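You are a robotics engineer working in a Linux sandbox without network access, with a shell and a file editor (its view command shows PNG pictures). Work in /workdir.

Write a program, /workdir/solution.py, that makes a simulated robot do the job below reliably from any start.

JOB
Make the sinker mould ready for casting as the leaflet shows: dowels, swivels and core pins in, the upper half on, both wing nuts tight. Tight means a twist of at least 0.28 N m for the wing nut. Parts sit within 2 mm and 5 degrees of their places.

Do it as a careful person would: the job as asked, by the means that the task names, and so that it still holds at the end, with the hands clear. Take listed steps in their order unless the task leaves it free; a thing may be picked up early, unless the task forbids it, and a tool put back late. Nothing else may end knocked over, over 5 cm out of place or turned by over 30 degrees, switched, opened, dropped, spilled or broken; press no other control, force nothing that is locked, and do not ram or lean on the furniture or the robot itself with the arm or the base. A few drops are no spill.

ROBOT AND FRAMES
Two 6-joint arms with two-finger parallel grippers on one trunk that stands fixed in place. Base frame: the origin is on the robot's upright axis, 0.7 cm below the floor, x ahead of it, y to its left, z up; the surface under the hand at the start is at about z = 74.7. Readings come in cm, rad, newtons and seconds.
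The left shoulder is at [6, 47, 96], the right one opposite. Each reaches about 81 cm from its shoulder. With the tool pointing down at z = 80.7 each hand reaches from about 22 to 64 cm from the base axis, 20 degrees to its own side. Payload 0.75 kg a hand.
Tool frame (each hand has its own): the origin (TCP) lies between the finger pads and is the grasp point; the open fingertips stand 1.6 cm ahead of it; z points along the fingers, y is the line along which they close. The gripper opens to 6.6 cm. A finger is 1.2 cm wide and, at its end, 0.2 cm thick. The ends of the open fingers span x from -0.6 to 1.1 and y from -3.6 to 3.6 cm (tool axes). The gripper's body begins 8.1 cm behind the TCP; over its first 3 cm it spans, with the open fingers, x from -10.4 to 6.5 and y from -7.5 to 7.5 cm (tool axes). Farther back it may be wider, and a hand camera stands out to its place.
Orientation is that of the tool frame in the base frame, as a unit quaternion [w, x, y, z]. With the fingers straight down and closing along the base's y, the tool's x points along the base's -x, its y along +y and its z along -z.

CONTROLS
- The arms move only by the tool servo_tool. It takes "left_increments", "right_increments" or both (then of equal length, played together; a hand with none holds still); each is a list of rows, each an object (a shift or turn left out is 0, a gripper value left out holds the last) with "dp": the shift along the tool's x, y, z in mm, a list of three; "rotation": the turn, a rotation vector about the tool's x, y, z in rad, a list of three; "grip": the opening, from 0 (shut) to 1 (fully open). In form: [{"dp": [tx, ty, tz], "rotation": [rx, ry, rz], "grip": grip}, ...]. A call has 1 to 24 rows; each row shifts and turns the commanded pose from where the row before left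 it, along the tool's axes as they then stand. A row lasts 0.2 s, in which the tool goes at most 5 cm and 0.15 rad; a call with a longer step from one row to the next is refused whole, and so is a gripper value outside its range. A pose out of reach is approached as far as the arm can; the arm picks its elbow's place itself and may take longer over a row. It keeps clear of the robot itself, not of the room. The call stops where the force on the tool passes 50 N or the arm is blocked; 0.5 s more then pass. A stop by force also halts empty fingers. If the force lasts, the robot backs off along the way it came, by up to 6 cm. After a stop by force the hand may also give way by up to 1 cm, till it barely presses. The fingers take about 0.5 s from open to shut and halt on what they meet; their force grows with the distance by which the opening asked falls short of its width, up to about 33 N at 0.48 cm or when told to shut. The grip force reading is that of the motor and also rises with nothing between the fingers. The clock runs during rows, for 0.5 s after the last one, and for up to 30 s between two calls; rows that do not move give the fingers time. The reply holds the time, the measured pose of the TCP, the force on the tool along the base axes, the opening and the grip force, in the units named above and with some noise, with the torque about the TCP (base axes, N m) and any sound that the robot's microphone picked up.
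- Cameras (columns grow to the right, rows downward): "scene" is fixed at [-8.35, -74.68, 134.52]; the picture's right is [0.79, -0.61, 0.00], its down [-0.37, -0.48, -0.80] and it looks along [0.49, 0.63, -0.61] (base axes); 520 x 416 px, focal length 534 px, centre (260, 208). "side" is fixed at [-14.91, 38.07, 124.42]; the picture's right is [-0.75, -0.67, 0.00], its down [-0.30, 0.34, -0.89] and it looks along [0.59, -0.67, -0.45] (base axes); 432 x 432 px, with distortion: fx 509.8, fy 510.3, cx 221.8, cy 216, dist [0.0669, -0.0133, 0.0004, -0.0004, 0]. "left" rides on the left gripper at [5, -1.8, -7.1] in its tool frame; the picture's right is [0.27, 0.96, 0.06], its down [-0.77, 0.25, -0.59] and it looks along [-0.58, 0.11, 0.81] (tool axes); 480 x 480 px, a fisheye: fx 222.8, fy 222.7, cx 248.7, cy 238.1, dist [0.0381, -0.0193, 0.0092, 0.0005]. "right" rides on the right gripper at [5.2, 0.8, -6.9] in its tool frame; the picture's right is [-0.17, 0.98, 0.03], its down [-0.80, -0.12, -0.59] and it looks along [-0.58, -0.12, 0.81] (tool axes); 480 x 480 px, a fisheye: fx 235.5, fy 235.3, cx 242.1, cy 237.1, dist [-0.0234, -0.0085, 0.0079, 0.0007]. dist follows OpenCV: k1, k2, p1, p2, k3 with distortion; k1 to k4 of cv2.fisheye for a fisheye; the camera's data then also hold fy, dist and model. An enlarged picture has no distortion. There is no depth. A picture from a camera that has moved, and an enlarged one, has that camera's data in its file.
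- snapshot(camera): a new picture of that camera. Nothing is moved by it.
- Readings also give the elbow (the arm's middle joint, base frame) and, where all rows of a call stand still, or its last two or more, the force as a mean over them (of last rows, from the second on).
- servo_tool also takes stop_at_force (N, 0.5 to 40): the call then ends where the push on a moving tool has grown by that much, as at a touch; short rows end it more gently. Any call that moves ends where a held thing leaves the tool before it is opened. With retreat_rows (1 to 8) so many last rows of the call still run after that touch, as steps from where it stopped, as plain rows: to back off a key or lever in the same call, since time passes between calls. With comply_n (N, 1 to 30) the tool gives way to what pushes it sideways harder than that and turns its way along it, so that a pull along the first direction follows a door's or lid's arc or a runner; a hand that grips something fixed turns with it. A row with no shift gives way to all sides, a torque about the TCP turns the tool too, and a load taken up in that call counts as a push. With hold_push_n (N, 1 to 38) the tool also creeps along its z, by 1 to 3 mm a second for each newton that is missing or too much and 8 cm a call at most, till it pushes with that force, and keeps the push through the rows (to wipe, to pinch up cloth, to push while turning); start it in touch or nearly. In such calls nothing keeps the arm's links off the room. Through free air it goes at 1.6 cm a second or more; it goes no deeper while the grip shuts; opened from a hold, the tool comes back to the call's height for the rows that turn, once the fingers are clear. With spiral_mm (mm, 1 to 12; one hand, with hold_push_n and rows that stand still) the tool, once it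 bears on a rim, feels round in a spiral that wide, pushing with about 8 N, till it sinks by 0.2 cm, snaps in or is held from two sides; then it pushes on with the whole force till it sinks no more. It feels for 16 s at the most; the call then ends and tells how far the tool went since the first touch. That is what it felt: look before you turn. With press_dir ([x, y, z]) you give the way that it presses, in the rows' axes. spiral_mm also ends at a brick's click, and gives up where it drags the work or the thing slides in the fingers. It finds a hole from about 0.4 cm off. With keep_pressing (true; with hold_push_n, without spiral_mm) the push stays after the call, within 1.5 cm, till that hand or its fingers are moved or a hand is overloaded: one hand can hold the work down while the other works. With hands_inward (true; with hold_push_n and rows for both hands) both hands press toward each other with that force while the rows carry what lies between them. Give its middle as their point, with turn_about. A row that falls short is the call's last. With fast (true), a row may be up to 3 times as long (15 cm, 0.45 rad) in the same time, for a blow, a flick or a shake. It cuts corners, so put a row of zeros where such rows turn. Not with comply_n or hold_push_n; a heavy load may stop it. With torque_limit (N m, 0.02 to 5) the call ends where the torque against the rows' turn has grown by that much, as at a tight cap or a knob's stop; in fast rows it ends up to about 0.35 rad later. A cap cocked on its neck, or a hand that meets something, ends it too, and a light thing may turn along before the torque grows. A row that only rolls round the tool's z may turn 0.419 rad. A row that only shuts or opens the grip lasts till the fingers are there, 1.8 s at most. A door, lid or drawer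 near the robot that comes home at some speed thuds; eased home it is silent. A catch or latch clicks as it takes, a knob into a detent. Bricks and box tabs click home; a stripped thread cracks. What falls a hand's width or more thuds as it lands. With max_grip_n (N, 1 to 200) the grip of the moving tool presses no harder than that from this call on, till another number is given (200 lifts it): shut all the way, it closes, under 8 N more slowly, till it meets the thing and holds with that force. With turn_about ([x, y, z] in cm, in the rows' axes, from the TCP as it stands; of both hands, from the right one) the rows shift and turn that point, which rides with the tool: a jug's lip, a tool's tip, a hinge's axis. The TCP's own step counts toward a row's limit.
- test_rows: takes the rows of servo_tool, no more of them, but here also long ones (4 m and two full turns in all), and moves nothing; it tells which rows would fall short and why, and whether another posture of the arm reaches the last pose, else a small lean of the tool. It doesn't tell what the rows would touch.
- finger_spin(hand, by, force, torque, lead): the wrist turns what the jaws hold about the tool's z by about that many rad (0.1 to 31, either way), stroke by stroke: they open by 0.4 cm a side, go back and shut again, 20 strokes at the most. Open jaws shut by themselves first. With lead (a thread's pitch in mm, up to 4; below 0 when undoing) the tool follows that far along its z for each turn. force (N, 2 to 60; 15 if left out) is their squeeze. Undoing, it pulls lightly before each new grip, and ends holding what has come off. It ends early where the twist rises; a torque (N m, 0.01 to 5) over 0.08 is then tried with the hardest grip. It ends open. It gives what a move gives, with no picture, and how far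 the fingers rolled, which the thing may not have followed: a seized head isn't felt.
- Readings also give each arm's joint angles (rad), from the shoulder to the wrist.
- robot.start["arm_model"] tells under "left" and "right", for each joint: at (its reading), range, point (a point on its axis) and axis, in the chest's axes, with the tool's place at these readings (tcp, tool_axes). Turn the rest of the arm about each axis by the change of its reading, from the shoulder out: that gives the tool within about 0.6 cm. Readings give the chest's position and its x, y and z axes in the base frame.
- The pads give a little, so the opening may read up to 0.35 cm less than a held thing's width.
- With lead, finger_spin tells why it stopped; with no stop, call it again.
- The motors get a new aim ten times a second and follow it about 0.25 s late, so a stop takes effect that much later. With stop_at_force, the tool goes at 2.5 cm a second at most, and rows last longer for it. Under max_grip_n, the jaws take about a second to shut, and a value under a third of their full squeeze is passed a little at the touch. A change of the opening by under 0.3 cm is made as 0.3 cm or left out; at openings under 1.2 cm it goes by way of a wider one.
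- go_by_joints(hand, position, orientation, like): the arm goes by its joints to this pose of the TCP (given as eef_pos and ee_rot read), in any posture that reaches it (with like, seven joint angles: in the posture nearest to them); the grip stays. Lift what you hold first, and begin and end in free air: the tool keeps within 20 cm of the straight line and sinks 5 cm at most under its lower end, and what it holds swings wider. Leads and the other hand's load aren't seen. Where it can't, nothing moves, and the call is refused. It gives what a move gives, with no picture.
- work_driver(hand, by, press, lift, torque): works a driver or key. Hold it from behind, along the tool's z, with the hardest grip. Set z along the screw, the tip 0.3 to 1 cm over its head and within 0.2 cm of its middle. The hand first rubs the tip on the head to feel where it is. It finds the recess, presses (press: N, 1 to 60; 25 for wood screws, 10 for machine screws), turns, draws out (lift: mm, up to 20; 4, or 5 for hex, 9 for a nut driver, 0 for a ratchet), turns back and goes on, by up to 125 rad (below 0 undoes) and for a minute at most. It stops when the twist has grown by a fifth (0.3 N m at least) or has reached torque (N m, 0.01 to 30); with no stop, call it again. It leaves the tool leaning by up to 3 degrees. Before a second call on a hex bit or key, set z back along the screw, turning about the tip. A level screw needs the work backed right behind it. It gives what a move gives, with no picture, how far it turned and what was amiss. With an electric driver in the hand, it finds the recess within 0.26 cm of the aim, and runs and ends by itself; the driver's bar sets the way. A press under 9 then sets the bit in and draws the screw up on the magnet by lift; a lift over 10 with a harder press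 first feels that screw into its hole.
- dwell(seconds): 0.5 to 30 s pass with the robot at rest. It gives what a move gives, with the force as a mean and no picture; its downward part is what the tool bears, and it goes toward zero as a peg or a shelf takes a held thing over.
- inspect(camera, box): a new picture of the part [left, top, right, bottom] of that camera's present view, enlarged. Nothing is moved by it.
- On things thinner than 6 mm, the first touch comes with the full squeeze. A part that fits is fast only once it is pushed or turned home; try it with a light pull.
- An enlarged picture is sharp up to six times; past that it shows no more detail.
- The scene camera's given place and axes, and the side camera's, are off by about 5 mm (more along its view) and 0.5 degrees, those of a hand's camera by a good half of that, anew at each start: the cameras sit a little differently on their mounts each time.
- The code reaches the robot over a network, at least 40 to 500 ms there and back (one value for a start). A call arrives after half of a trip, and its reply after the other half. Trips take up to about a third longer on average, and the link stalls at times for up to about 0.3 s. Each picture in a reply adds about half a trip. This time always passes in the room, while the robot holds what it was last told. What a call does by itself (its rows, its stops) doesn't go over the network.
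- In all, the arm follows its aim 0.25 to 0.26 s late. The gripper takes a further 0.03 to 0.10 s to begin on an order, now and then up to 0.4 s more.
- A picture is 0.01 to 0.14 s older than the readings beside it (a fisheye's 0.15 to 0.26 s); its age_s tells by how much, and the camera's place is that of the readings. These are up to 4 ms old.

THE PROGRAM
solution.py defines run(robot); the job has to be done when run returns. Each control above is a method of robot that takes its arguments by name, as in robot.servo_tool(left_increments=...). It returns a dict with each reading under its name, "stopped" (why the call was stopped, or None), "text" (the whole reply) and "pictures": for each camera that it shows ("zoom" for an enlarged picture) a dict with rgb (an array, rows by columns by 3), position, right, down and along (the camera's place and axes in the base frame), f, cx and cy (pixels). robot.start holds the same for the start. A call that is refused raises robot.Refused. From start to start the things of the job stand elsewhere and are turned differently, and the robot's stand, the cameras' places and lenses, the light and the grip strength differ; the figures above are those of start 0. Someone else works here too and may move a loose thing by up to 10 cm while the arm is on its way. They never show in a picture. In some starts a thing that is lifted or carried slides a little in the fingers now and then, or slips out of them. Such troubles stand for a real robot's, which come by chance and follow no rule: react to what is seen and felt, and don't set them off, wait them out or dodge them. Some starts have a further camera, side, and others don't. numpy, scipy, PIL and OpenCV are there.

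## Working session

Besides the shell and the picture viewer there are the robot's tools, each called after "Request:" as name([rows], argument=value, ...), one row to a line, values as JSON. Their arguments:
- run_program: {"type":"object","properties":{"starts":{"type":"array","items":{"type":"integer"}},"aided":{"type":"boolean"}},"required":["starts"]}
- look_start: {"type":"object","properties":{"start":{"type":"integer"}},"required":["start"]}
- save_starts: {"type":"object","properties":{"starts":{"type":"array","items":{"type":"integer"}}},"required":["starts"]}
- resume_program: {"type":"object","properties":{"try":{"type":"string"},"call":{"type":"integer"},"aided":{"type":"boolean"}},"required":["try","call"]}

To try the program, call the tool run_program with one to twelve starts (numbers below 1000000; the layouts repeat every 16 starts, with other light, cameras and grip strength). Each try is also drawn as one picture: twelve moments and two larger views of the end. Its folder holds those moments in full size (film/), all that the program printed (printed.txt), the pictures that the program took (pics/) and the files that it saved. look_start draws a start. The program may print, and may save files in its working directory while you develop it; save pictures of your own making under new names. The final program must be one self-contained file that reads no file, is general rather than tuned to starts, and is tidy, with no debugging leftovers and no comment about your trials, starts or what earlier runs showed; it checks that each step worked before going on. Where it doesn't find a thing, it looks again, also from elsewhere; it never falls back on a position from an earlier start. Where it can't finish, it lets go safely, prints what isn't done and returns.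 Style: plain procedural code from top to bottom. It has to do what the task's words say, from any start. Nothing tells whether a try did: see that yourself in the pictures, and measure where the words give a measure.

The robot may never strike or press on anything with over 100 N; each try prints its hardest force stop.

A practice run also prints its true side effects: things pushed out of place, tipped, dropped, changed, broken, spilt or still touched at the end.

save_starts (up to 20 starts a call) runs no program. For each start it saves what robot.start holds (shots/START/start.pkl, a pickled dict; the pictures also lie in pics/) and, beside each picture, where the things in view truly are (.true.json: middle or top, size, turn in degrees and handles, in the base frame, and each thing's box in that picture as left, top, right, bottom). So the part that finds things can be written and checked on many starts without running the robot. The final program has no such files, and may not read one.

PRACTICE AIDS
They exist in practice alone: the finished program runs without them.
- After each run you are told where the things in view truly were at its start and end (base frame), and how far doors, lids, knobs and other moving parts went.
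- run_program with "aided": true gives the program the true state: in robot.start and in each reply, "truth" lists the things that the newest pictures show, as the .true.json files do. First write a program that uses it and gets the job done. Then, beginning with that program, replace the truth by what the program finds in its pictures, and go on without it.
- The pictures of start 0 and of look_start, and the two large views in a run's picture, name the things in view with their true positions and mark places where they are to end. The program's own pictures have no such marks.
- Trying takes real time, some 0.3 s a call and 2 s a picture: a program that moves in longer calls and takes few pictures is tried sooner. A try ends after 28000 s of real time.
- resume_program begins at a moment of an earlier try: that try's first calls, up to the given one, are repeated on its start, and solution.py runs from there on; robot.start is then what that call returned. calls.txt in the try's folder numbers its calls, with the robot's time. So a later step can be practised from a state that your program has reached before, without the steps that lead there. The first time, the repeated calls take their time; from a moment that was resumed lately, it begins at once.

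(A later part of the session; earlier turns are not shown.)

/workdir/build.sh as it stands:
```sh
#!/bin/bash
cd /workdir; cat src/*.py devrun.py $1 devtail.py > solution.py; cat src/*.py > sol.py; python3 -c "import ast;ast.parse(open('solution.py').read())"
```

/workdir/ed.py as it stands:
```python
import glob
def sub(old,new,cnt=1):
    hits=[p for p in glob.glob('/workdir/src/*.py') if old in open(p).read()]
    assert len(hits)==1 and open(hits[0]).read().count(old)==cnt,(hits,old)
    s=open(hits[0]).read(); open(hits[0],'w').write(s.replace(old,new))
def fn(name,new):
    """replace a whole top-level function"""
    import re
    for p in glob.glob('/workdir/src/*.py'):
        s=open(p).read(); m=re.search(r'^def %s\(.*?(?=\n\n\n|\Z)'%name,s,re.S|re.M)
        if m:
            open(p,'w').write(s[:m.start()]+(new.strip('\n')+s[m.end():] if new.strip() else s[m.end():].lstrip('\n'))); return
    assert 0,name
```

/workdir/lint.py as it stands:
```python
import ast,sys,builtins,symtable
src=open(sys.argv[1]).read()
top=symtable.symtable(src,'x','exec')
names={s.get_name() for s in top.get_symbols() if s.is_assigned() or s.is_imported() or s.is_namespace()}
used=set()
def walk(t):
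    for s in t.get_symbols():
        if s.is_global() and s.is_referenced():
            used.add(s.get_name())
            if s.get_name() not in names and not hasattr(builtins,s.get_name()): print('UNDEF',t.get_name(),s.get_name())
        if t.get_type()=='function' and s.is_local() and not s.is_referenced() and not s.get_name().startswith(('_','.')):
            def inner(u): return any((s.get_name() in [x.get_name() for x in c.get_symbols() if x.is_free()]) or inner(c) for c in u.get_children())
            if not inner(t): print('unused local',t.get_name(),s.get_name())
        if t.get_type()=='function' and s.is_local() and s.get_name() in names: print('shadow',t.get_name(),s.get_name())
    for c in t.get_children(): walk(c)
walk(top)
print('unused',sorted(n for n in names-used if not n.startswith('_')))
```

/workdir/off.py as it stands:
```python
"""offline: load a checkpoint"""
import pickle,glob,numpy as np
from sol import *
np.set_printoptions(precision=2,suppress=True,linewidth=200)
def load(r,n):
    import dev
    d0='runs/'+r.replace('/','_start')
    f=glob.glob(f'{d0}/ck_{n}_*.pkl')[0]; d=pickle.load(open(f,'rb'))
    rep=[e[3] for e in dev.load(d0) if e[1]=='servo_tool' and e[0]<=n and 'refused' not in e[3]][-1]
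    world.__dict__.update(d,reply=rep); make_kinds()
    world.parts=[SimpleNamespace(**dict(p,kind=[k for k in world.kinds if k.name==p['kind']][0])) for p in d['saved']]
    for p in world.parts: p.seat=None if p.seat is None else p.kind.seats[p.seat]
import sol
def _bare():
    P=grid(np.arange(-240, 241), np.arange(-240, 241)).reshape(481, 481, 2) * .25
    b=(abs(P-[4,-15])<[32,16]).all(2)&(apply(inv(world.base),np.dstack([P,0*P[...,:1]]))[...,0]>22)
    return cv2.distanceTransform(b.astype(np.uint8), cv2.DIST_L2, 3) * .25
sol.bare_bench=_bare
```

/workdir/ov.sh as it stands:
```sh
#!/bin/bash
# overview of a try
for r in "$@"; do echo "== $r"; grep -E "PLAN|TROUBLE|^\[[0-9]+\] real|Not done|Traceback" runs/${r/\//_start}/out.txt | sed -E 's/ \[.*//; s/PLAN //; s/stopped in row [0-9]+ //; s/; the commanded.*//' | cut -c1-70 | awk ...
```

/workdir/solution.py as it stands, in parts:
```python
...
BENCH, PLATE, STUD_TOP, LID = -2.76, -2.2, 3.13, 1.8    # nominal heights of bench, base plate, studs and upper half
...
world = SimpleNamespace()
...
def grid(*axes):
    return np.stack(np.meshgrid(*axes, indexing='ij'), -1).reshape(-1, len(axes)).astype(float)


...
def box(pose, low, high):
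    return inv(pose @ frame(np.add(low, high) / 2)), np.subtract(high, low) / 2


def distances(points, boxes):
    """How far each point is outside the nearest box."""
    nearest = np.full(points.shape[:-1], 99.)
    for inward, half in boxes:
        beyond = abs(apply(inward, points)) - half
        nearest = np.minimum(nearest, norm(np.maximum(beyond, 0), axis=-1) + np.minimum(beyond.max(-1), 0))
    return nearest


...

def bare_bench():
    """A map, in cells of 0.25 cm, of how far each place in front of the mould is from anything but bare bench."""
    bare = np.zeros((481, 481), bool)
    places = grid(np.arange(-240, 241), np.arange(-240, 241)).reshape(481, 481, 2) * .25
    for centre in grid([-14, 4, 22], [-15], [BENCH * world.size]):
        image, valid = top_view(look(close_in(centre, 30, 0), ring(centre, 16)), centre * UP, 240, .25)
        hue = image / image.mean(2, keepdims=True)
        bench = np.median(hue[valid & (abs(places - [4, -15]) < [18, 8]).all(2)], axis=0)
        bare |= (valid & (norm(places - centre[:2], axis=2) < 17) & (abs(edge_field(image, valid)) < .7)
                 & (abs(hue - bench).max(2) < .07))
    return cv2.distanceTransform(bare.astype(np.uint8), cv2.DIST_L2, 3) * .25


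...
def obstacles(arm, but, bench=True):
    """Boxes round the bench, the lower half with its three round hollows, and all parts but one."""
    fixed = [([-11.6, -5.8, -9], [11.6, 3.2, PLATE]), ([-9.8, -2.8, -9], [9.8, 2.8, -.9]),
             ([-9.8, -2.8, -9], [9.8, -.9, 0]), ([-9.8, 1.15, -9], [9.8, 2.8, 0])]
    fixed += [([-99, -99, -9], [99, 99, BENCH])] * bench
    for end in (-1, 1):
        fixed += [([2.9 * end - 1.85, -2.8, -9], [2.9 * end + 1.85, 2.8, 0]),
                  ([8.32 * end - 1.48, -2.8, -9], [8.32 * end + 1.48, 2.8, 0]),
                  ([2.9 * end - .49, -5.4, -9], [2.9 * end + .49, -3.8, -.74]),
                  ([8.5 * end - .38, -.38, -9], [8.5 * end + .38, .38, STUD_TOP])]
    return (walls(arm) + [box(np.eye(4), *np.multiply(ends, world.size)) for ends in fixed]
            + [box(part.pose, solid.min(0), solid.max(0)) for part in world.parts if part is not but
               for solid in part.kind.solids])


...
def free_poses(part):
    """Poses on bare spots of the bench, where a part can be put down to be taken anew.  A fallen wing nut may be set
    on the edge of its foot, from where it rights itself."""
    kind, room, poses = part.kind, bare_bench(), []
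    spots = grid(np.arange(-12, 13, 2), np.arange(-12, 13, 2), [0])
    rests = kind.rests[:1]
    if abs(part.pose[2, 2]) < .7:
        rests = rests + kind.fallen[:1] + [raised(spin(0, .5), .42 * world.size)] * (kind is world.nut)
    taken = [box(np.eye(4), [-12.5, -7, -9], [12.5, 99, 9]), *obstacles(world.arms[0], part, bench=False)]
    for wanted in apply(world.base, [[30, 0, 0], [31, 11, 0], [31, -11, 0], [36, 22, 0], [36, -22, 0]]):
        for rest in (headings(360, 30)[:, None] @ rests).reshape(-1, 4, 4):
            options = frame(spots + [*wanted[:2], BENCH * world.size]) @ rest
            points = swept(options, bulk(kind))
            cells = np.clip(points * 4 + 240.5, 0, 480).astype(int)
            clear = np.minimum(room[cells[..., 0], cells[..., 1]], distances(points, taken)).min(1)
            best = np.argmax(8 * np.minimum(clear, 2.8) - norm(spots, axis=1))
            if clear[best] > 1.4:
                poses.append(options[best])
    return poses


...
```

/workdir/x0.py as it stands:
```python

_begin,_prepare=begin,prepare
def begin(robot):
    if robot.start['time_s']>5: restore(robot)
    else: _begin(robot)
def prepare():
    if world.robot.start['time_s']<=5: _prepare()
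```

```bash
cd /workdir && cat > e1.py <<'EOF'
from ed import *
sub('''def bare_bench():
    """A map, in cells of 0.25 cm, of how far each place in front of the mould is from anything but bare bench."""
    bare = np.zeros((481, 481), bool)
    places = grid(np.arange(-240, 241), np.arange(-240, 241)).reshape(481, 481, 2) * .25
''','''def bare_bench(part):
    """A map, in cells of 0.25 cm, of how far each place in front of the mould is from anything but bare bench.  If the
    part to be moved is the large upper half, its own place counts as bare."""
    points = grid(np.arange(-60, 60.1, .25), np.arange(-60, 60.1, .25), [BENCH * world.size]).reshape(481, 481, 3)
    places, bare = points[..., :2], (distances(points, boxes_of(part)) < 1.6) & (part.kind is world.lid)
''')
sub("bare_bench(), []","bare_bench(part), []")
sub('''            + [box(part.pose, solid.min(0), solid.max(0)) for part in world.parts if part is not but
               for solid in part.kind.solids])''','''            + [own for part in world.parts if part is not but for own in boxes_of(part)])''')
sub('''def distances(points, boxes):''','''def boxes_of(part):
    return [box(part.pose, solid.min(0), solid.max(0)) for solid in part.kind.solids]


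def distances(points, boxes):''')
EOF
python3 e1.py; sed -i 's/def _bare():/def _bare(part):/' off.py; ./build.sh x0.py; python3 lint.py solution.py | grep -v "shadow\|unused local"
```

```text
unused ['rep', 'truth0']
```

Request:
run_program(starts=[60,76,51,48,50,55,56,57,62,63,52,54], aided=true)

```text
start 60: the program ran to its end; ended at 3312 s after 1600 calls; force stops 0; side effects: none; picture: runs/045_start60/film.png
truly, at the start (base frame, cm): upper mould half middle [50.4, 19.2, 74.2], turned -13.0 degrees; black dowel pin middle [51.3, -32.6, 74.8], turned 49.0 degrees; black dowel pin middle [30.8, -10.8, 74.8], turned 111.0 degrees; brass swivel middle [59.7, -12.7, 73.8], turned -158.0 degrees; brass swivel middle [60.6, -18.8, 73.8], turned -73.0 degrees; brass swivel middle [59.1, -7.0, 73.8], turned -17.0 degrees; red core pin middle [45.3, -18.2, 74.0], turned -17.0 degrees; red core pin middle [33.9, -30.4, 74.0], turned 67.0 degrees; wing nut middle [43.6, 12.6, 74.3], turned 73.0 degrees; wing nut middle [61.2, 2.0, 74.3], turned -91.0 degrees; dowel block middle [53.1, -24.3, 74.0], turned -51.0 degrees; red hook tin middle [28.8, -52.7, 74.2], turned -148.0 degrees
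truly, at the end (base frame, cm): upper mould half middle [50.4, 19.2, 74.2], turned -13.0 degrees; black dowel pin middle [54.7, -11.1, 76.2], turned 116.0 degrees; black dowel pin middle [57.1, 3.2, 76.2], turned 155.0 degrees; brass swivel middle [52.2, -3.4, 76.1], turned -100.0 degrees; brass swivel middle [51.3, -9.1, 76.1], turned -99.0 degrees; brass swivel middle [53.1, 2.4, 76.1], turned 80.0 degrees; red core pin middle [51.8, -6.2, 76.1], turned -100.0 degrees; red core pin middle [52.8, -0.5, 76.1], turned -101.0 degrees; wing nut middle [43.6, 12.6, 74.3], turned 73.0 degrees; wing nut middle [61.9, 1.9, 74.3], turned -67.0 degrees; dowel block middle [53.1, -24.3, 74.0], turned -51.0 degrees; leaflet middle [77.3, -16.5, 86.6], turned -102.0 degrees; silver thumb nut middle [56.6, 53.3, 74.3], turned -105.0 degrees; silver thumb nut middle [64.4, 52.8, 74.3], turned -51.0 degrees
CUT

start 76: the program ran to its end; ended at 2000 s after 990 calls; force stops 0; side effects: none; picture: runs/045_start76/film.png
truly, at the start (base frame, cm): upper mould half middle [50.4, 19.2, 74.2], turned -13.0 degrees; black dowel pin middle [51.3, -32.6, 74.8], turned 49.0 degrees; black dowel pin middle [30.8, -10.8, 74.8], turned 111.0 degrees; brass swivel middle [59.7, -12.7, 73.8], turned -158.0 degrees; brass swivel middle [60.6, -18.8, 73.8], turned -73.0 degrees; brass swivel middle [59.1, -7.0, 73.8], turned -17.0 degrees; red core pin middle [45.3, -18.1, 74.0], turned -17.0 degrees; red core pin middle [33.9, -30.4, 74.0], turned 67.0 degrees; wing nut middle [43.6, 12.6, 74.3], turned 73.0 degrees; wing nut middle [61.2, 2.0, 74.3], turned -91.0 degrees; dowel block middle [53.1, -24.3, 74.0], turned -51.0 degrees
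truly, at the end (base frame, cm): 
The mould is ready for casting.

start 51: the program ran to its end; ended at 3230 s after 1435 calls; force stops 2, the hardest at 62 N; side effects: none; picture: runs/045_start51/film.png
truly, at the start (base frame, cm): upper mould half middle [52.2, 28.9, 74.5], turned 14.0 degrees; black dowel pin middle [54.2, -8.2, 75.6], turned -140.0 degrees; black dowel pin middle [44.9, 7.4, 75.1], turned -118.0 degrees; brass swivel middle [46.0, 14.1, 74.0], turned 4.0 degrees; brass swivel middle [37.8, 19.4, 74.0], turned -158.0 degrees; brass swivel middle [59.4, 16.4, 74.0], turned 116.0 degrees; red core pin middle [46.1, -17.3, 74.3], turned 97.0 degrees; red core pin middle [67.1, -31.4, 74.3], turned -178.0 degrees; wing nut middle [40.9, -4.4, 74.6], turned 148.0 degrees; wing nut middle [42.4, -10.8, 74.6], turned 57.0 degrees; dowel block middle [58.9, -17.6, 74.3], turned -92.0 degrees
truly, at the end (base frame, cm): upper mould half middle [56.8, 2.1, 77.2], turned -97.0 degrees; black dowel pin middle [57.9, -5.3, 76.4], turned 159.0 degrees; black dowel pin middle [59.5, 8.9, 76.4], turned -52.0 degrees; brass swivel middle [55.7, 7.9, 76.3], turned 84.0 degrees; brass swivel middle [54.9, 2.3, 76.3], turned 83.0 degrees; brass swivel middle [54.2, -3.4, 76.3], turned 83.0 degrees; red core pin middle [54.8, -0.6, 76.3], turned -96.0 degrees; red core pin middle [55.4, 5.1, 76.3], turned -96.0 degrees; wing nut middle [57.7, 10.3, 79.1], turned 78.0 degrees; wing nut middle [55.8, -6.3, 79.1], turned -42.0 degrees; red hook tin middle [35.2, -54.5, 74.4], turned -110.0 degrees; blue jig pack middle [50.1, -48.6, 74.4], turned -51.0 degrees; white postal box inner wall middle [45.3, -64.4, 73.7], turned to -0.0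 degrees (shut 90.0, open 0.0); white postal box right front ear middle [33.0, -69.8, 73.7], turned to -0.0 degrees (shut 90.0, open 0.0); white postal box wall top middle [44.9, -67.6, 73.7], turned to -0.0 degrees (shut 90.0, open 0.0); white postal box front wall middle [44.5, -70.8, 73.7], turned to -0.0 degrees (shut 90.0, open 0.0)
truly, parts that move: white postal box inner wall turns from 90 (shut) to 0 (open) degrees: -0 at the start, -0 to -0 on the way, -0 at the end; white postal box right front ear turns from 90 (shut) to 0 (open) degrees: -0 at the start, -0 to -0 on the way, -0 at the end; white postal box wall top turns from 90 (shut) to 0 (open) degrees: -0 at the start, -0 to -0 on the way, -0 at the end; white postal box front wall turns from 90 (shut) to 0 (open) degrees: -0 at the start, -0 to -0 on the way, -0 at the end; white postal box left front ear turns from 90 (shut) to 0 (open) degrees: -0 at the start, -0 to -0 on the way, -0 at the end
The mould is ready for casting.

start 48: the program ran to its end; ended at 1522 s after 689 calls; force stops 0; side effects: none; picture: runs/045_start48/film.png
truly, at the start (base frame, cm): upper mould half middle [39.0, 8.0, 75.5], turned 17.0 degrees; black dowel pin middle [32.4, -3.9, 76.1], turned -64.0 degrees; black dowel pin middle [45.1, -43.2, 76.1], turned -10.0 degrees; brass swivel middle [32.4, -8.0, 75.1], turned 121.0 degrees; brass swivel middle [39.0, 2.5, 75.1], turned -68.0 degrees; brass swivel middle [44.6, -25.8, 75.1], turned 66.0 degrees; red core pin middle [40.9, -30.7, 75.3], turned -97.0 degrees; red core pin middle [33.3, -47.1, 75.3], turned 170.0 degrees; wing nut middle [33.0, -12.7, 75.6], turned 6.0 degrees; wing nut middle [36.2, -41.1, 75.6], turned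 156.0 degrees; dowel block middle [47.8, -33.5, 75.3], turned -137.0 degrees; leaflet middle [68.4, -22.9, 87.9], turned -88.0 degrees; red hook tin middle [36.9, -66.7, 75.5], turned -58.0 degrees
truly, at the end (base frame, cm): upper mould half middle [45.9, -12.5, 78.1], turned -93.0 degrees; black dowel pin middle [47.3, -19.4, 77.4], turned -138.0 degrees; black dowel pin middle [48.0, -5.8, 77.4], turned -28.0 degrees; brass swivel middle [43.8, -17.8, 77.3], turned -93.0 degrees; brass swivel middle [44.4, -7.0, 77.3], turned -93.0 degrees; brass swivel middle [44.1, -12.4, 77.3], turned 86.0 degrees; red core pin middle [44.4, -9.7, 77.3], turned -93.0 degrees; red core pin middle [44.1, -15.2, 77.3], turned -93.0 degrees; wing nut middle [46.3, -4.5, 79.9], turned 50.0 degrees; wing nut middle [45.5, -20.5, 79.9], turned -111.0 degrees; silver thumb nut middle [42.3, 46.3, 75.6], turned -74.0 degrees; silver thumb nut middle [48.7, 45.4, 75.6], turned -74.0 degrees; dowel block middle [47.8, -33.5, 75.3], turned -137.0 degrees; red hook tin middle [36.9, -66.7, 75.5], turned -58.0 degrees; washer rest middle [51.9, 60.5, 75.3], turned -93.0 degrees; blue jig pack middle [48.3, -68.7, 75.5], turned -37.0 degrees
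The mould is ready for casting.

start 50: the program ran to its end; ended at 1458 s after 714 calls; force stops 0; side effects: none; picture: runs/045_start50/film.png
truly, at the start (base frame, cm): upper mould half middle [48.6, 26.4, 75.4], turned -140.0 degrees; black dowel pin middle [60.7, 3.3, 76.1], turned 48.0 degrees; black dowel pin middle [34.4, 0.8, 76.1], turned -138.0 degrees; brass swivel middle [34.1, 14.8, 74.9], turned 138.0 degrees; brass swivel middle [36.3, -2.9, 74.9], turned -79.0 degrees; brass swivel middle [32.8, -14.5, 74.9], turned -60.0 degrees; red core pin middle [35.3, -29.4, 75.2], turned 178.0 degrees; red core pin middle [45.3, -14.0, 75.2], turned 77.0 degrees; wing nut middle [42.5, 5.2, 75.5], turned -115.0 degrees; wing nut middle [38.2, 2.2, 75.5], turned 166.0 degrees; dowel block middle [54.6, -18.6, 75.2], turned -125.0 degrees
truly, at the end (base frame, cm): upper mould half middle [50.0, 1.5, 78.4], turned -86.0 degrees; black dowel pin middle [52.6, -6.1, 77.5], turned 49.0 degrees; black dowel pin middle [51.4, 9.4, 77.6], turned -99.0 degrees; brass swivel middle [47.5, 7.5, 77.4], turned 95.0 degrees; brass swivel middle [47.9, 1.4, 77.4], turned -85.0 degrees; brass swivel middle [48.4, -4.8, 77.4], turned 94.0 degrees; red core pin middle [47.8, 4.5, 77.4], turned -86.0 degrees; red core pin middle [48.3, -1.7, 77.4], turned -86.0 degrees; wing nut middle [49.3, 10.6, 80.4], turned -85.0 degrees; wing nut middle [50.6, -7.5, 80.4], turned -109.0 degrees; silver thumb nut middle [39.1, 57.2, 75.4], turned -86.0 degrees; silver thumb nut middle [46.0, 58.7, 75.4], turned -89.0 degrees; blue jig pack middle [50.4, -50.6, 75.3], turned -37.0 degrees; red hook tin middle [45.8, -58.9, 75.3], turned -36.0 degrees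; white postal box inner wall middle [50.7, -65.9, 74.6], turned to -0.0 degrees (shut 90.0, open 0.0); white postal box right front ear middle [39.6, -73.4, 74.6], turned to -0.0 degrees (shut 90.0, open 0.0)
truly, parts that move: white postal box inner wall turns from 90 (shut) to 0 (open) degrees: -0 at the start, -0 to -0 on the way, -0 at the end; white postal box right front ear turns from 90 (shut) to 0 (open) degrees: -0 at the start, -0 to -0 on the way, -0 at the end; white postal box wall top turns from 90 (shut) to 0 (open) degrees: -0 at the start, -0 to -0 on the way, -0 at the end; white postal box front wall turns from 90 (shut) to 0 (open) degrees: -0 at the start, -0 to -0 on the way, -0 at the end
The mould is ready for casting.

start 55: the program ran to its end; ended at 1523 s after 765 calls; force stops 0; side effects: none; picture: runs/045_start55/film.png
truly, at the start (base frame, cm): upper mould half middle [46.9, 3.9, 74.1], turned 94.0 degrees; black dowel pin middle [31.9, -35.3, 74.7], turned 159.0 degrees; black dowel pin middle [43.4, -26.1, 75.3], turned 74.0 degrees; brass swivel middle [30.0, -24.1, 73.6], turned -149.0 degrees; brass swivel middle [32.6, -3.3, 73.6], turned -69.0 degrees; brass swivel middle [38.5, -52.4, 73.6], turned 16.0 degrees; red core pin middle [35.1, -19.4, 73.8], turned 149.0 degrees; red core pin middle [30.6, -61.7, 73.8], turned 139.0 degrees; wing nut middle [40.4, -10.8, 74.2], turned 61.0 degrees; wing nut middle [59.3, -15.5, 74.2], turned 83.0 degrees; dowel block middle [45.3, -43.3, 73.8], turned -147.0 degrees; silver thumb nut middle [55.1, 34.0, 74.0], turned -162.0 degrees
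truly, at the end (base frame, cm): upper mould half middle [47.8, -23.2, 77.0], turned -105.0 degrees; black dowel pin middle [47.8, -31.2, 76.2], turned 120.0 degrees; black dowel pin middle [51.7, -16.3, 76.2], turned 59.0 degrees; brass swivel middle [45.9, -22.7, 76.1], turned -105.0 degrees; brass swivel middle [44.2, -28.6, 76.1], turned 75.0 degrees; brass swivel middle [47.3, -16.8, 76.1], turned 75.0 degrees; red core pin middle [46.8, -19.8, 76.0], turned -105.0 degrees; red core pin middle [45.2, -25.7, 76.0], turned -105.0 degrees; wing nut middle [45.4, -31.9, 79.0], turned 176.0 degrees; wing nut middle [50.1, -14.6, 79.0], turned -109.0 degrees; dowel block middle [45.3, -43.3, 73.8], turned -147.0 degrees; red hook tin middle [18.6, -70.0, 74.0], turned -118.0 degrees; blue jig pack middle [31.7, -79.5, 74.0], turned -28.0 degrees
truly, parts that move: white postal box inner wall turns from 90 (shut) to 0 (open) degrees: -0 at the start, -0 to -0 on the way, -0 at the end; white postal box wall top turns from 90 (shut) to 0 (open) degrees: -0 at the start, -0 to -0 on the way, -0 at the end; white postal box front wall turns from 90 (shut) to 0 (open) degrees: -0 at the start, -0 to -0 on the way, -0 at the end
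The mould is ready for casting.

start 56: the program ran to its end; ended at 1604 s after 768 calls; force stops 1, the hardest at 52 N; side effects: none; picture: runs/045_start56/film.png
truly, at the start (base frame, cm): upper mould half middle [57.2, 22.7, 74.1], turned -10.0 degrees; black dowel pin middle [41.2, 2.8, 74.7], turned -54.0 degrees; black dowel pin middle [39.8, -5.0, 74.7], turned -135.0 degrees; brass swivel middle [61.2, 4.2, 73.7], turned 158.0 degrees; brass swivel middle [39.4, 10.8, 73.7], turned 14.0 degrees; brass swivel middle [39.8, -8.1, 73.7], turned 73.0 degrees; red core pin middle [31.5, -20.1, 73.9], turned 144.0 degrees; red core pin middle [44.0, -23.0, 73.9], turned -157.0 degrees; wing nut middle [48.6, -14.8, 74.2], turned 76.0 degrees; wing nut middle [42.9, -15.9, 74.2], turned 55.0 degrees; dowel block middle [54.1, -18.5, 74.8], turned -94.0 degrees
truly, at the end (base frame, cm): upper mould half middle [52.9, 0.4, 76.8], turned -94.0 degrees; black dowel pin middle [55.3, 7.2, 76.1], turned -49.0 degrees; black dowel pin middle [54.3, -6.8, 76.1], turned -114.0 degrees; brass swivel middle [51.2, 0.5, 75.9], turned 85.0 degrees; brass swivel middle [51.5, 6.0, 75.9], turned -94.0 degrees; brass swivel middle [50.8, -5.1, 75.9], turned 85.0 degrees; red core pin middle [51.5, 3.2, 75.9], turned -95.0 degrees; red core pin middle [51.0, -2.3, 75.9], turned -94.0 degrees; wing nut middle [52.4, -7.8, 78.6], turned -99.0 degrees; wing nut middle [53.6, 8.4, 78.6], turned -96.0 degrees; red hook tin middle [31.7, -52.7, 74.1], turned -96.0 degrees; silver thumb nut middle [50.9, 59.4, 74.2], turned -84.0 degrees; blue jig pack middle [54.0, -54.3, 74.1], turned 21.0 degrees; white postal box right front ear middle [40.4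, -66.5, 73.4], turned to -0.0 degrees (shut 90.0, open 0.0); silver thumb nut middle [56.1, 56.6, 74.2], turned -143.0 degrees; white postal box inner wall middle [53.7, -66.3, 73.4], turned to -0.0 degrees (shut 90.0, open 0.0)
truly, parts that move: white postal box right front ear turns from 90 (shut) to 0 (open) degrees: -0 at the start, -0 to -0 on the way, -0 at the end; white postal box inner wall turns from 90 (shut) to 0 (open) degrees: -0 at the start, -0 to -0 on the way, -0 at the end; white postal box wall top turns from 90 (shut) to 0 (open) degrees: -0 at the start, -0 to -0 on the way, -0 at the end; white postal box right side turns from 90 (shut) to 0 (open) degrees: -0 at the start, -0 to -0 on the way, -0 at the end
The mould is ready for casting.

start 57: the program ran to its end; ended at 1338 s after 678 calls; force stops 1, the hardest at 52 N; side effects: none; picture: runs/045_start57/film.png
truly, at the start (base frame, cm): upper mould half middle [25.4, 33.2, 74.1], turned -58.0 degrees; black dowel pin middle [32.2, -9.0, 74.7], turned 55.0 degrees; black dowel pin middle [49.3, 17.4, 74.7], turned -126.0 degrees; brass swivel middle [51.2, 6.3, 73.6], turned 85.0 degrees; brass swivel middle [36.2, -16.1, 73.6], turned -139.0 degrees; brass swivel middle [36.7, -23.7, 73.6], turned 42.0 degrees; red core pin middle [25.4, 5.9, 73.9], turned -146.0 degrees; red core pin middle [29.2, -18.2, 73.9], turned -84.0 degrees; wing nut middle [23.8, -5.8, 74.2], turned -93.0 degrees; wing nut middle [55.5, -17.1, 74.2], turned 171.0 degrees; dowel block middle [47.7, -9.1, 73.9], turned -133.0 degrees; leaflet middle [65.8, 17.1, 86.5], turned -79.0 degrees
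truly, at the end (base frame, cm): upper mould half middle [39.8, 10.5, 76.8], turned -76.0 degrees; black dowel pin middle [43.3, 4.1, 76.0], turned -4.0 degrees; black dowel pin middle [39.8, 17.8, 76.0], turned -5.0 degrees; brass swivel middle [36.6, 15.5, 75.9], turned 105.0 degrees; brass swivel middle [39.4, 4.6, 75.9], turned 105.0 degrees; brass swivel middle [38.0, 10.1, 75.9], turned -76.0 degrees; red core pin middle [37.4, 12.8, 75.9], turned -76.0 degrees; red core pin middle [38.9, 7.4, 75.9], turned -76.0 degrees; wing nut middle [37.8, 18.5, 78.6], turned -121.0 degrees; wing nut middle [41.8, 2.5, 78.6], turned -137.0 degrees; red hook tin middle [42.4, -48.9, 74.0], turned -106.0 degrees; silver thumb nut middle [24.0, 65.2, 74.2], turned -43.0 degrees; blue jig pack middle [55.8, -44.8, 74.1], turned 61.0 degrees; white postal box right front ear middle [48.0, -64.4, 73.4], turned to -0.0 degrees (shut 90.0, open 0.0); silver thumb nut middle [19.6, 65.3, 74.2], turned -102.0 degrees; white postal box right side middle [44.7, -74.7, 73.4], turned to 0.0 degrees (shut 90.0, open 0.0)
truly, parts that move: white postal box right front ear turns from 90 (shut) to 0 (open) degrees: -0 at the start, -0 to -0 on the way, -0 at the end; white postal box right side turns from 90 (shut) to 0 (open) degrees: 0 at the start, 0 to 0 on the way, 0 at the end; white postal box inner wall turns from 90 (shut) to 0 (open) degrees: 0 at the start, 0 to 0 on the way, 0 at the end; white postal box wall top turns from 90 (shut) to 0 (open) degrees: -0 at the start, -0 to -0 on the way, -0 at the end
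The mould is ready for casting.

start 62: the program ran to its end; ended at 1782 s after 816 calls; force stops 1, the hardest at 53 N; side effects: none; picture: runs/045_start62/film.png
truly, at the start (base frame, cm): upper mould half middle [55.8, 24.6, 74.0], turned -100.0 degrees; black dowel pin middle [38.6, -30.4, 74.6], turned -115.0 degrees; black dowel pin middle [50.8, -14.1, 74.6], turned -166.0 degrees; brass swivel middle [39.2, 8.1, 73.5], turned 98.0 degrees; brass swivel middle [36.8, -16.3, 73.5], turned -76.0 degrees; brass swivel middle [31.8, -2.4, 73.5], turned 165.0 degrees; red core pin middle [44.1, -27.8, 73.8], turned 73.0 degrees; red core pin middle [56.9, 1.7, 73.8], turned -172.0 degrees; wing nut middle [40.1, -2.5, 74.1], turned 138.0 degrees; wing nut middle [44.2, -15.9, 74.1], turned 43.0 degrees; dowel block middle [54.6, -19.4, 73.8], turned 132.0 degrees
truly, at the end (base frame, cm): upper mould half middle [51.1, -0.7, 77.0], turned -91.0 degrees; black dowel pin middle [53.1, -8.5, 76.2], turned -75.0 degrees; black dowel pin middle [53.3, 7.2, 76.2], turned -167.0 degrees; brass swivel middle [49.1, 5.6, 76.0], turned 90.0 degrees; brass swivel middle [49.0, -0.6, 76.0], turned -91.0 degrees; brass swivel middle [49.0, -6.9, 76.0], turned -91.0 degrees; red core pin middle [49.2, -3.8, 76.0], turned -90.0 degrees; red core pin middle [49.3, 2.5, 76.0], turned -90.0 degrees; wing nut middle [51.3, 8.5, 79.0], turned 71.0 degrees; wing nut middle [51.1, -9.8, 79.0], turned -29.0 degrees; red hook tin middle [34.0, -56.6, 73.8], turned -79.0 degrees; silver thumb nut middle [43.9, 56.0, 74.0], turned -78.0 degrees; blue jig pack middle [47.8, -58.3, 73.9], turned -54.0 degrees; silver thumb nut middle [51.5, 55.1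, 74.0], turned -76.0 degrees; white postal box inner wall middle [38.2, -68.4, 73.2], turned to -0.0 degrees (shut 90.0, open 0.0); white postal box wall top middle [38.6, -71.6, 73.2], turned to -0.0 degrees (shut 90.0, open 0.0)
truly, parts that move: white postal box inner wall turns from 90 (shut) to 0 (open) degrees: -0 at the start, -0 to -0 on the way, -0 at the end; white postal box wall top turns from 90 (shut) to 0 (open) degrees: -0 at the start, -0 to -0 on the way, -0 at the end; white postal box front wall turns from 90 (shut) to 0 (open) degrees: -0 at the start, -0 to -0 on the way, -0 at the end; white postal box right front ear turns from 90 (shut) to 0 (open) degrees: -0 at the start, -0 to -0 on the way, -0 at the end; white postal box left front ear turns from 90 (shut) to 0 (open) degrees: -0 at the start, -0 to -0 on the way, -0 at the end
The mould is ready for casting.

start 63: the program ran to its end; ended at 1463 s after 759 calls; force stops 1, the hardest at 51 N; side effects: none; picture: runs/045_start63/film.png
truly, at the start (base frame, cm): upper mould half middle [49.6, 26.1, 75.4], turned -35.0 degrees; black dowel pin middle [29.9, 5.4, 76.0], turned 163.0 degrees; black dowel pin middle [37.1, 5.4, 76.0], turned 0.0 degrees; brass swivel middle [38.4, 16.6, 74.9], turned -128.0 degrees; brass swivel middle [29.0, -7.8, 74.9], turned -156.0 degrees; brass swivel middle [30.4, 22.2, 74.9], turned -66.0 degrees; red core pin middle [45.9, -28.3, 75.2], turned -138.0 degrees; red core pin middle [34.6, -9.3, 75.2], turned 7.0 degrees; wing nut middle [47.9, -2.1, 75.5], turned 60.0 degrees; wing nut middle [53.4, 12.5, 75.5], turned -87.0 degrees; dowel block middle [43.5, -16.2, 75.2], turned -151.0 degrees; red hook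 tin middle [25.7, -43.1, 75.3], turned -66.0 degrees; blue jig pack middle [37.3, -49.4, 75.4], turned -51.0 degrees; leaflet middle [70.2, 5.0, 87.7], turned -94.0 degrees
truly, at the end (base frame, cm): upper mould half middle [44.5, 4.7, 78.2], turned -100.0 degrees; black dowel pin middle [45.2, -2.9, 77.4], turned 81.0 degrees; black dowel pin middle [47.8, 11.8, 77.4], turned 35.0 degrees; brass swivel middle [42.7, 5.1, 77.3], turned -99.0 degrees; brass swivel middle [41.7, -0.8, 77.3], turned -100.0 degrees; brass swivel middle [43.6, 11.0, 77.3], turned -99.0 degrees; red core pin middle [42.2, 2.2, 77.3], turned -101.0 degrees; red core pin middle [43.3, 8.0, 77.3], turned -99.0 degrees; wing nut middle [43.1, -3.8, 80.2], turned 7.0 degrees; wing nut middle [46.0, 13.3, 80.2], turned -153.0 degrees; blue jig pack middle [37.3, -49.4, 75.4], turned -51.0 degrees; red hook tin middle [25.7, -43.1, 75.3], turned -66.0 degrees; white postal box inner wall middle [29.1, -60.9, 74.6], turned to -0.0 degrees (shut 90.0, open 0.0); white postal box wall top middle [28.6, -64.0, 74.6], turned to -0.0 degrees (shut 90.0, open 0.0); silver thumb nut middle [47.3, 63.1, 75.4], turned -60.0 degrees; silver thumb nut middle [52.9, 60.5, 75.4], turned -109.0 degrees
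truly, parts that move: white postal box inner wall turns from 90 (shut) to 0 (open) degrees: -0 at the start, -0 to -0 on the way, -0 at the end; white postal box wall top turns from 90 (shut) to 0 (open) degrees: -0 at the start, -0 to -0 on the way, -0 at the end; white postal box front wall turns from 90 (shut) to 0 (open) degrees: -0 at the start, -0 to -0 on the way, -0 at the end; white postal box left front ear turns from 90 (shut) to 0 (open) degrees: -0 at the start, -0 to -0 on the way, -0 at the end
The mould is ready for casting.

start 52: the program ran to its end; ended at 1943 s after 865 calls; force stops 0; side effects: none; picture: runs/045_start52/film.png
truly, at the start (base frame, cm): upper mould half middle [42.2, 12.6, 75.6], turned 2.0 degrees; black dowel pin middle [28.5, 4.1, 76.2], turned 68.0 degrees; black dowel pin middle [48.0, -12.4, 76.8], turned 20.0 degrees; brass swivel middle [57.3, -9.1, 75.2], turned -16.0 degrees; brass swivel middle [36.8, -25.2, 75.2], turned -114.0 degrees; brass swivel middle [49.1, -31.2, 75.2], turned -14.0 degrees; red core pin middle [31.3, -2.0, 75.4], turned 27.0 degrees; red core pin middle [37.1, -15.6, 75.4], turned 164.0 degrees; wing nut middle [42.9, 0.3, 75.7], turned -80.0 degrees; wing nut middle [43.9, -8.9, 75.7], turned 122.0 degrees; dowel block middle [54.3, -25.6, 75.4], turned -30.0 degrees
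truly, at the end (base frame, cm): upper mould half middle [51.0, -7.2, 78.5], turned -87.0 degrees; black dowel pin middle [52.6, 0.2, 77.7], turned 138.0 degrees; black dowel pin middle [53.4, -14.5, 77.7], turned 48.0 degrees; brass swivel middle [48.9, -1.5, 77.5], turned -87.0 degrees; brass swivel middle [49.0, -7.3, 77.5], turned 93.0 degrees; brass swivel middle [49.4, -13.2, 77.5], turned 93.0 degrees; red core pin middle [49.5, -10.3, 77.6], turned -87.0 degrees; red core pin middle [49.0, -4.4, 77.5], turned -87.0 degrees; wing nut middle [50.5, 1.3, 80.4], turned 122.0 degrees; wing nut middle [51.5, -15.8, 80.4], turned 52.0 degrees; silver thumb nut middle [42.2, 48.4, 75.7], turned -49.0 degrees; silver thumb nut middle [47.3, 50.5, 75.7], turned -123.0 degrees; red hook tin middle [40.6, -59.8, 75.6], turned -140.0 degrees; blue jig pack middle [50.4, -58.1, 75.6], turned -57.0 degrees; washer rest middle [53.9, 61.9, 75.4], turned -140.0 degrees; dowel block middle [54.3, -25.6, 75.4], turned -30.0 degrees
truly, parts that move: white postal box inner wall turns from 90 (shut) to 0 (open) degrees: -0 at the start, -0 to -0 on the way, -0 at the end; white postal box wall top turns from 90 (shut) to 0 (open) degrees: -0 at the start, -0 to -0 on the way, -0 at the end; white postal box right front ear turns from 90 (shut) to 0 (open) degrees: -0 at the start, -0 to -0 on the way, -0 at the end
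The mould is ready for casting.

start 54: the program ran to its end; ended at 1559 s after 744 calls; force stops 1, the hardest at 53 N; side effects: none; picture: runs/045_start54/film.png
truly, at the start (base frame, cm): upper mould half middle [46.8, 10.3, 74.2], turned -11.0 degrees; black dowel pin middle [41.9, -12.9, 74.8], turned -3.0 degrees; black dowel pin middle [60.3, -28.9, 74.8], turned 151.0 degrees; brass swivel middle [58.2, -22.2, 73.7], turned 140.0 degrees; brass swivel middle [28.4, -21.2, 73.7], turned -73.0 degrees; brass swivel middle [61.2, -35.7, 73.7], turned -136.0 degrees; red core pin middle [44.7, -7.7, 74.0], turned -115.0 degrees; red core pin middle [38.0, -19.0, 74.0], turned -131.0 degrees; wing nut middle [31.0, -5.4, 74.3], turned -104.0 degrees; wing nut middle [30.3, -16.6, 74.3], turned 163.0 degrees; dowel block middle [51.5, -31.0, 74.0], turned -53.0 degrees; red hook tin middle [25.1, -57.6, 74.1], turned -57.0 degrees; blue jig pack middle [34.7, -69.2, 74.1], turned 21.0 degrees
truly, at the end (base frame, cm): upper mould half middle [53.8, -10.7, 77.1], turned -104.0 degrees; black dowel pin middle [53.8, -18.5, 76.3], turned -123.0 degrees; black dowel pin middle [57.5, -3.9, 76.3], turned 90.0 degrees; brass swivel middle [51.9, -10.2, 76.2], turned -104.0 degrees; brass swivel middle [50.4, -16.0, 76.2], turned 76.0 degrees; brass swivel middle [53.3, -4.4, 76.2], turned -104.0 degrees; red core pin middle [51.3, -13.2, 76.2], turned -104.0 degrees; red core pin middle [52.7, -7.3, 76.2], turned -104.0 degrees; wing nut middle [51.6, -19.3, 79.1], turned 121.0 degrees; wing nut middle [55.9, -2.2, 79.1], turned -53.0 degrees; red hook tin middle [25.1, -57.6, 74.1], turned -57.0 degrees; blue jig pack middle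 [34.7, -69.2, 74.1], turned 21.0 degrees; dowel block middle [51.5, -31.0, 74.0], turned -53.0 degrees; white postal box right front ear middle [26.3, -81.2, 73.4], turned to -0.0 degrees (shut 90.0, open 0.0)
truly, parts that move: white postal box right front ear turns from 90 (shut) to 0 (open) degrees: -0 at the start, -0 to -0 on the way, -0 at the end
The mould is ready for casting.
```

```bash
cd /workdir && ls && wc -l src/*.py && W=1300 ./ov.sh 045/60
```

```text
G.pkl
__pycache__
bak
build.sh
calls.py
dev.py
devrun.py
devtail.py
dv.py
e1.py
e2.py
e3.py
e4.py
e5.py
ed.py
fits.pkl
fits2.pkl
fr.py
layouts.pkl
lays.py
lc.sh
lg.sh
lib0.py
lint.py
mont.py
off.py
ov.sh
pics
plot.py
rough.pkl
runs
shares.py
shots
show.py
slips.py
sol.py
solution.py
src
start0
t1.py
t10.py
t11.py
t12.py
t13.py
t14.py
t15.py
t16.py
t17.py
t2.py
t3.py
t4.py
t5.py
t6.py
t7.py
t8.py
t9.py
tmp
tplan.py
tq.py
tr.py
vis0.py
x0.py
x1.py
x2.py
x3.py
x4.py
x5.py
x6.py
x7.py
x8.py
x9.py
   89 src/a_head.py
  235 src/b_arm.py
  164 src/c_see.py
  154 src/d_shapes.py
   74 src/e_room.py
  144 src/f_calib.py
   77 src/g_kinds.py
  175 src/h_survey.py
  155 src/i_plan.py
  167 src/j_hands.py
  236 src/k_put.py
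  128 src/l_main.py
 1798 total
== 045/60
[152] dowel right 0.09 final 0.77 | [200] dowel left 0.44 final 0.77 | [254] swivel right 0.28 final 4.35 | [291] swivel right 0.4 final 0.86 | [368] swivel right 3.52 relay 0.86 | [393] swivel left 0.62 final 0.86 | [504] TROUBLE the swivel does not go into its groove | [520] swivel left 0.62 final 0.86 | [627] TROUBLE the swivel does not go into its groove | [638] swivel left 0.62 final 0.86 | [711] swivel left 13.38 relay 4.35 | [738] swivel left 0.62 final 0.86 | [855] TROUBLE the swivel does not go into its groove | [871] swivel left 0.62 final 0.86 | [938] core pin right 0.11 final 1.39 | [977] core pin right 0.57 final 1.39 | [1036] wing nut left 6.21 relay 0.34 | [1054] TROUBLE the wing nut sits badly in the fingers | [1096] wing nut left 6.02 relay 0.34 | [1112] TROUBLE the fingers missed the wing nut | [1148] wing nut left 6.91 relay 0.34 | [1165] TROUBLE the fingers missed the wing nut | [1200] wing nut left 8.0 relay 0.34 | [1215] TROUBLE the fingers missed the wing nut | [1250] wing nut left 8.28 relay 0.34 | [1267] TROUBLE the fingers missed the wing nut | [1302] wing nut left 9.51 relay 0.34 | [1318] TROUBLE the fingers missed the wing nut | [1355] wing nut left 9.89 relay 0.34 | [1372] TROUBLE the fingers missed the wing nut | [1407] wing nut left 10.98 relay 0.34
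```

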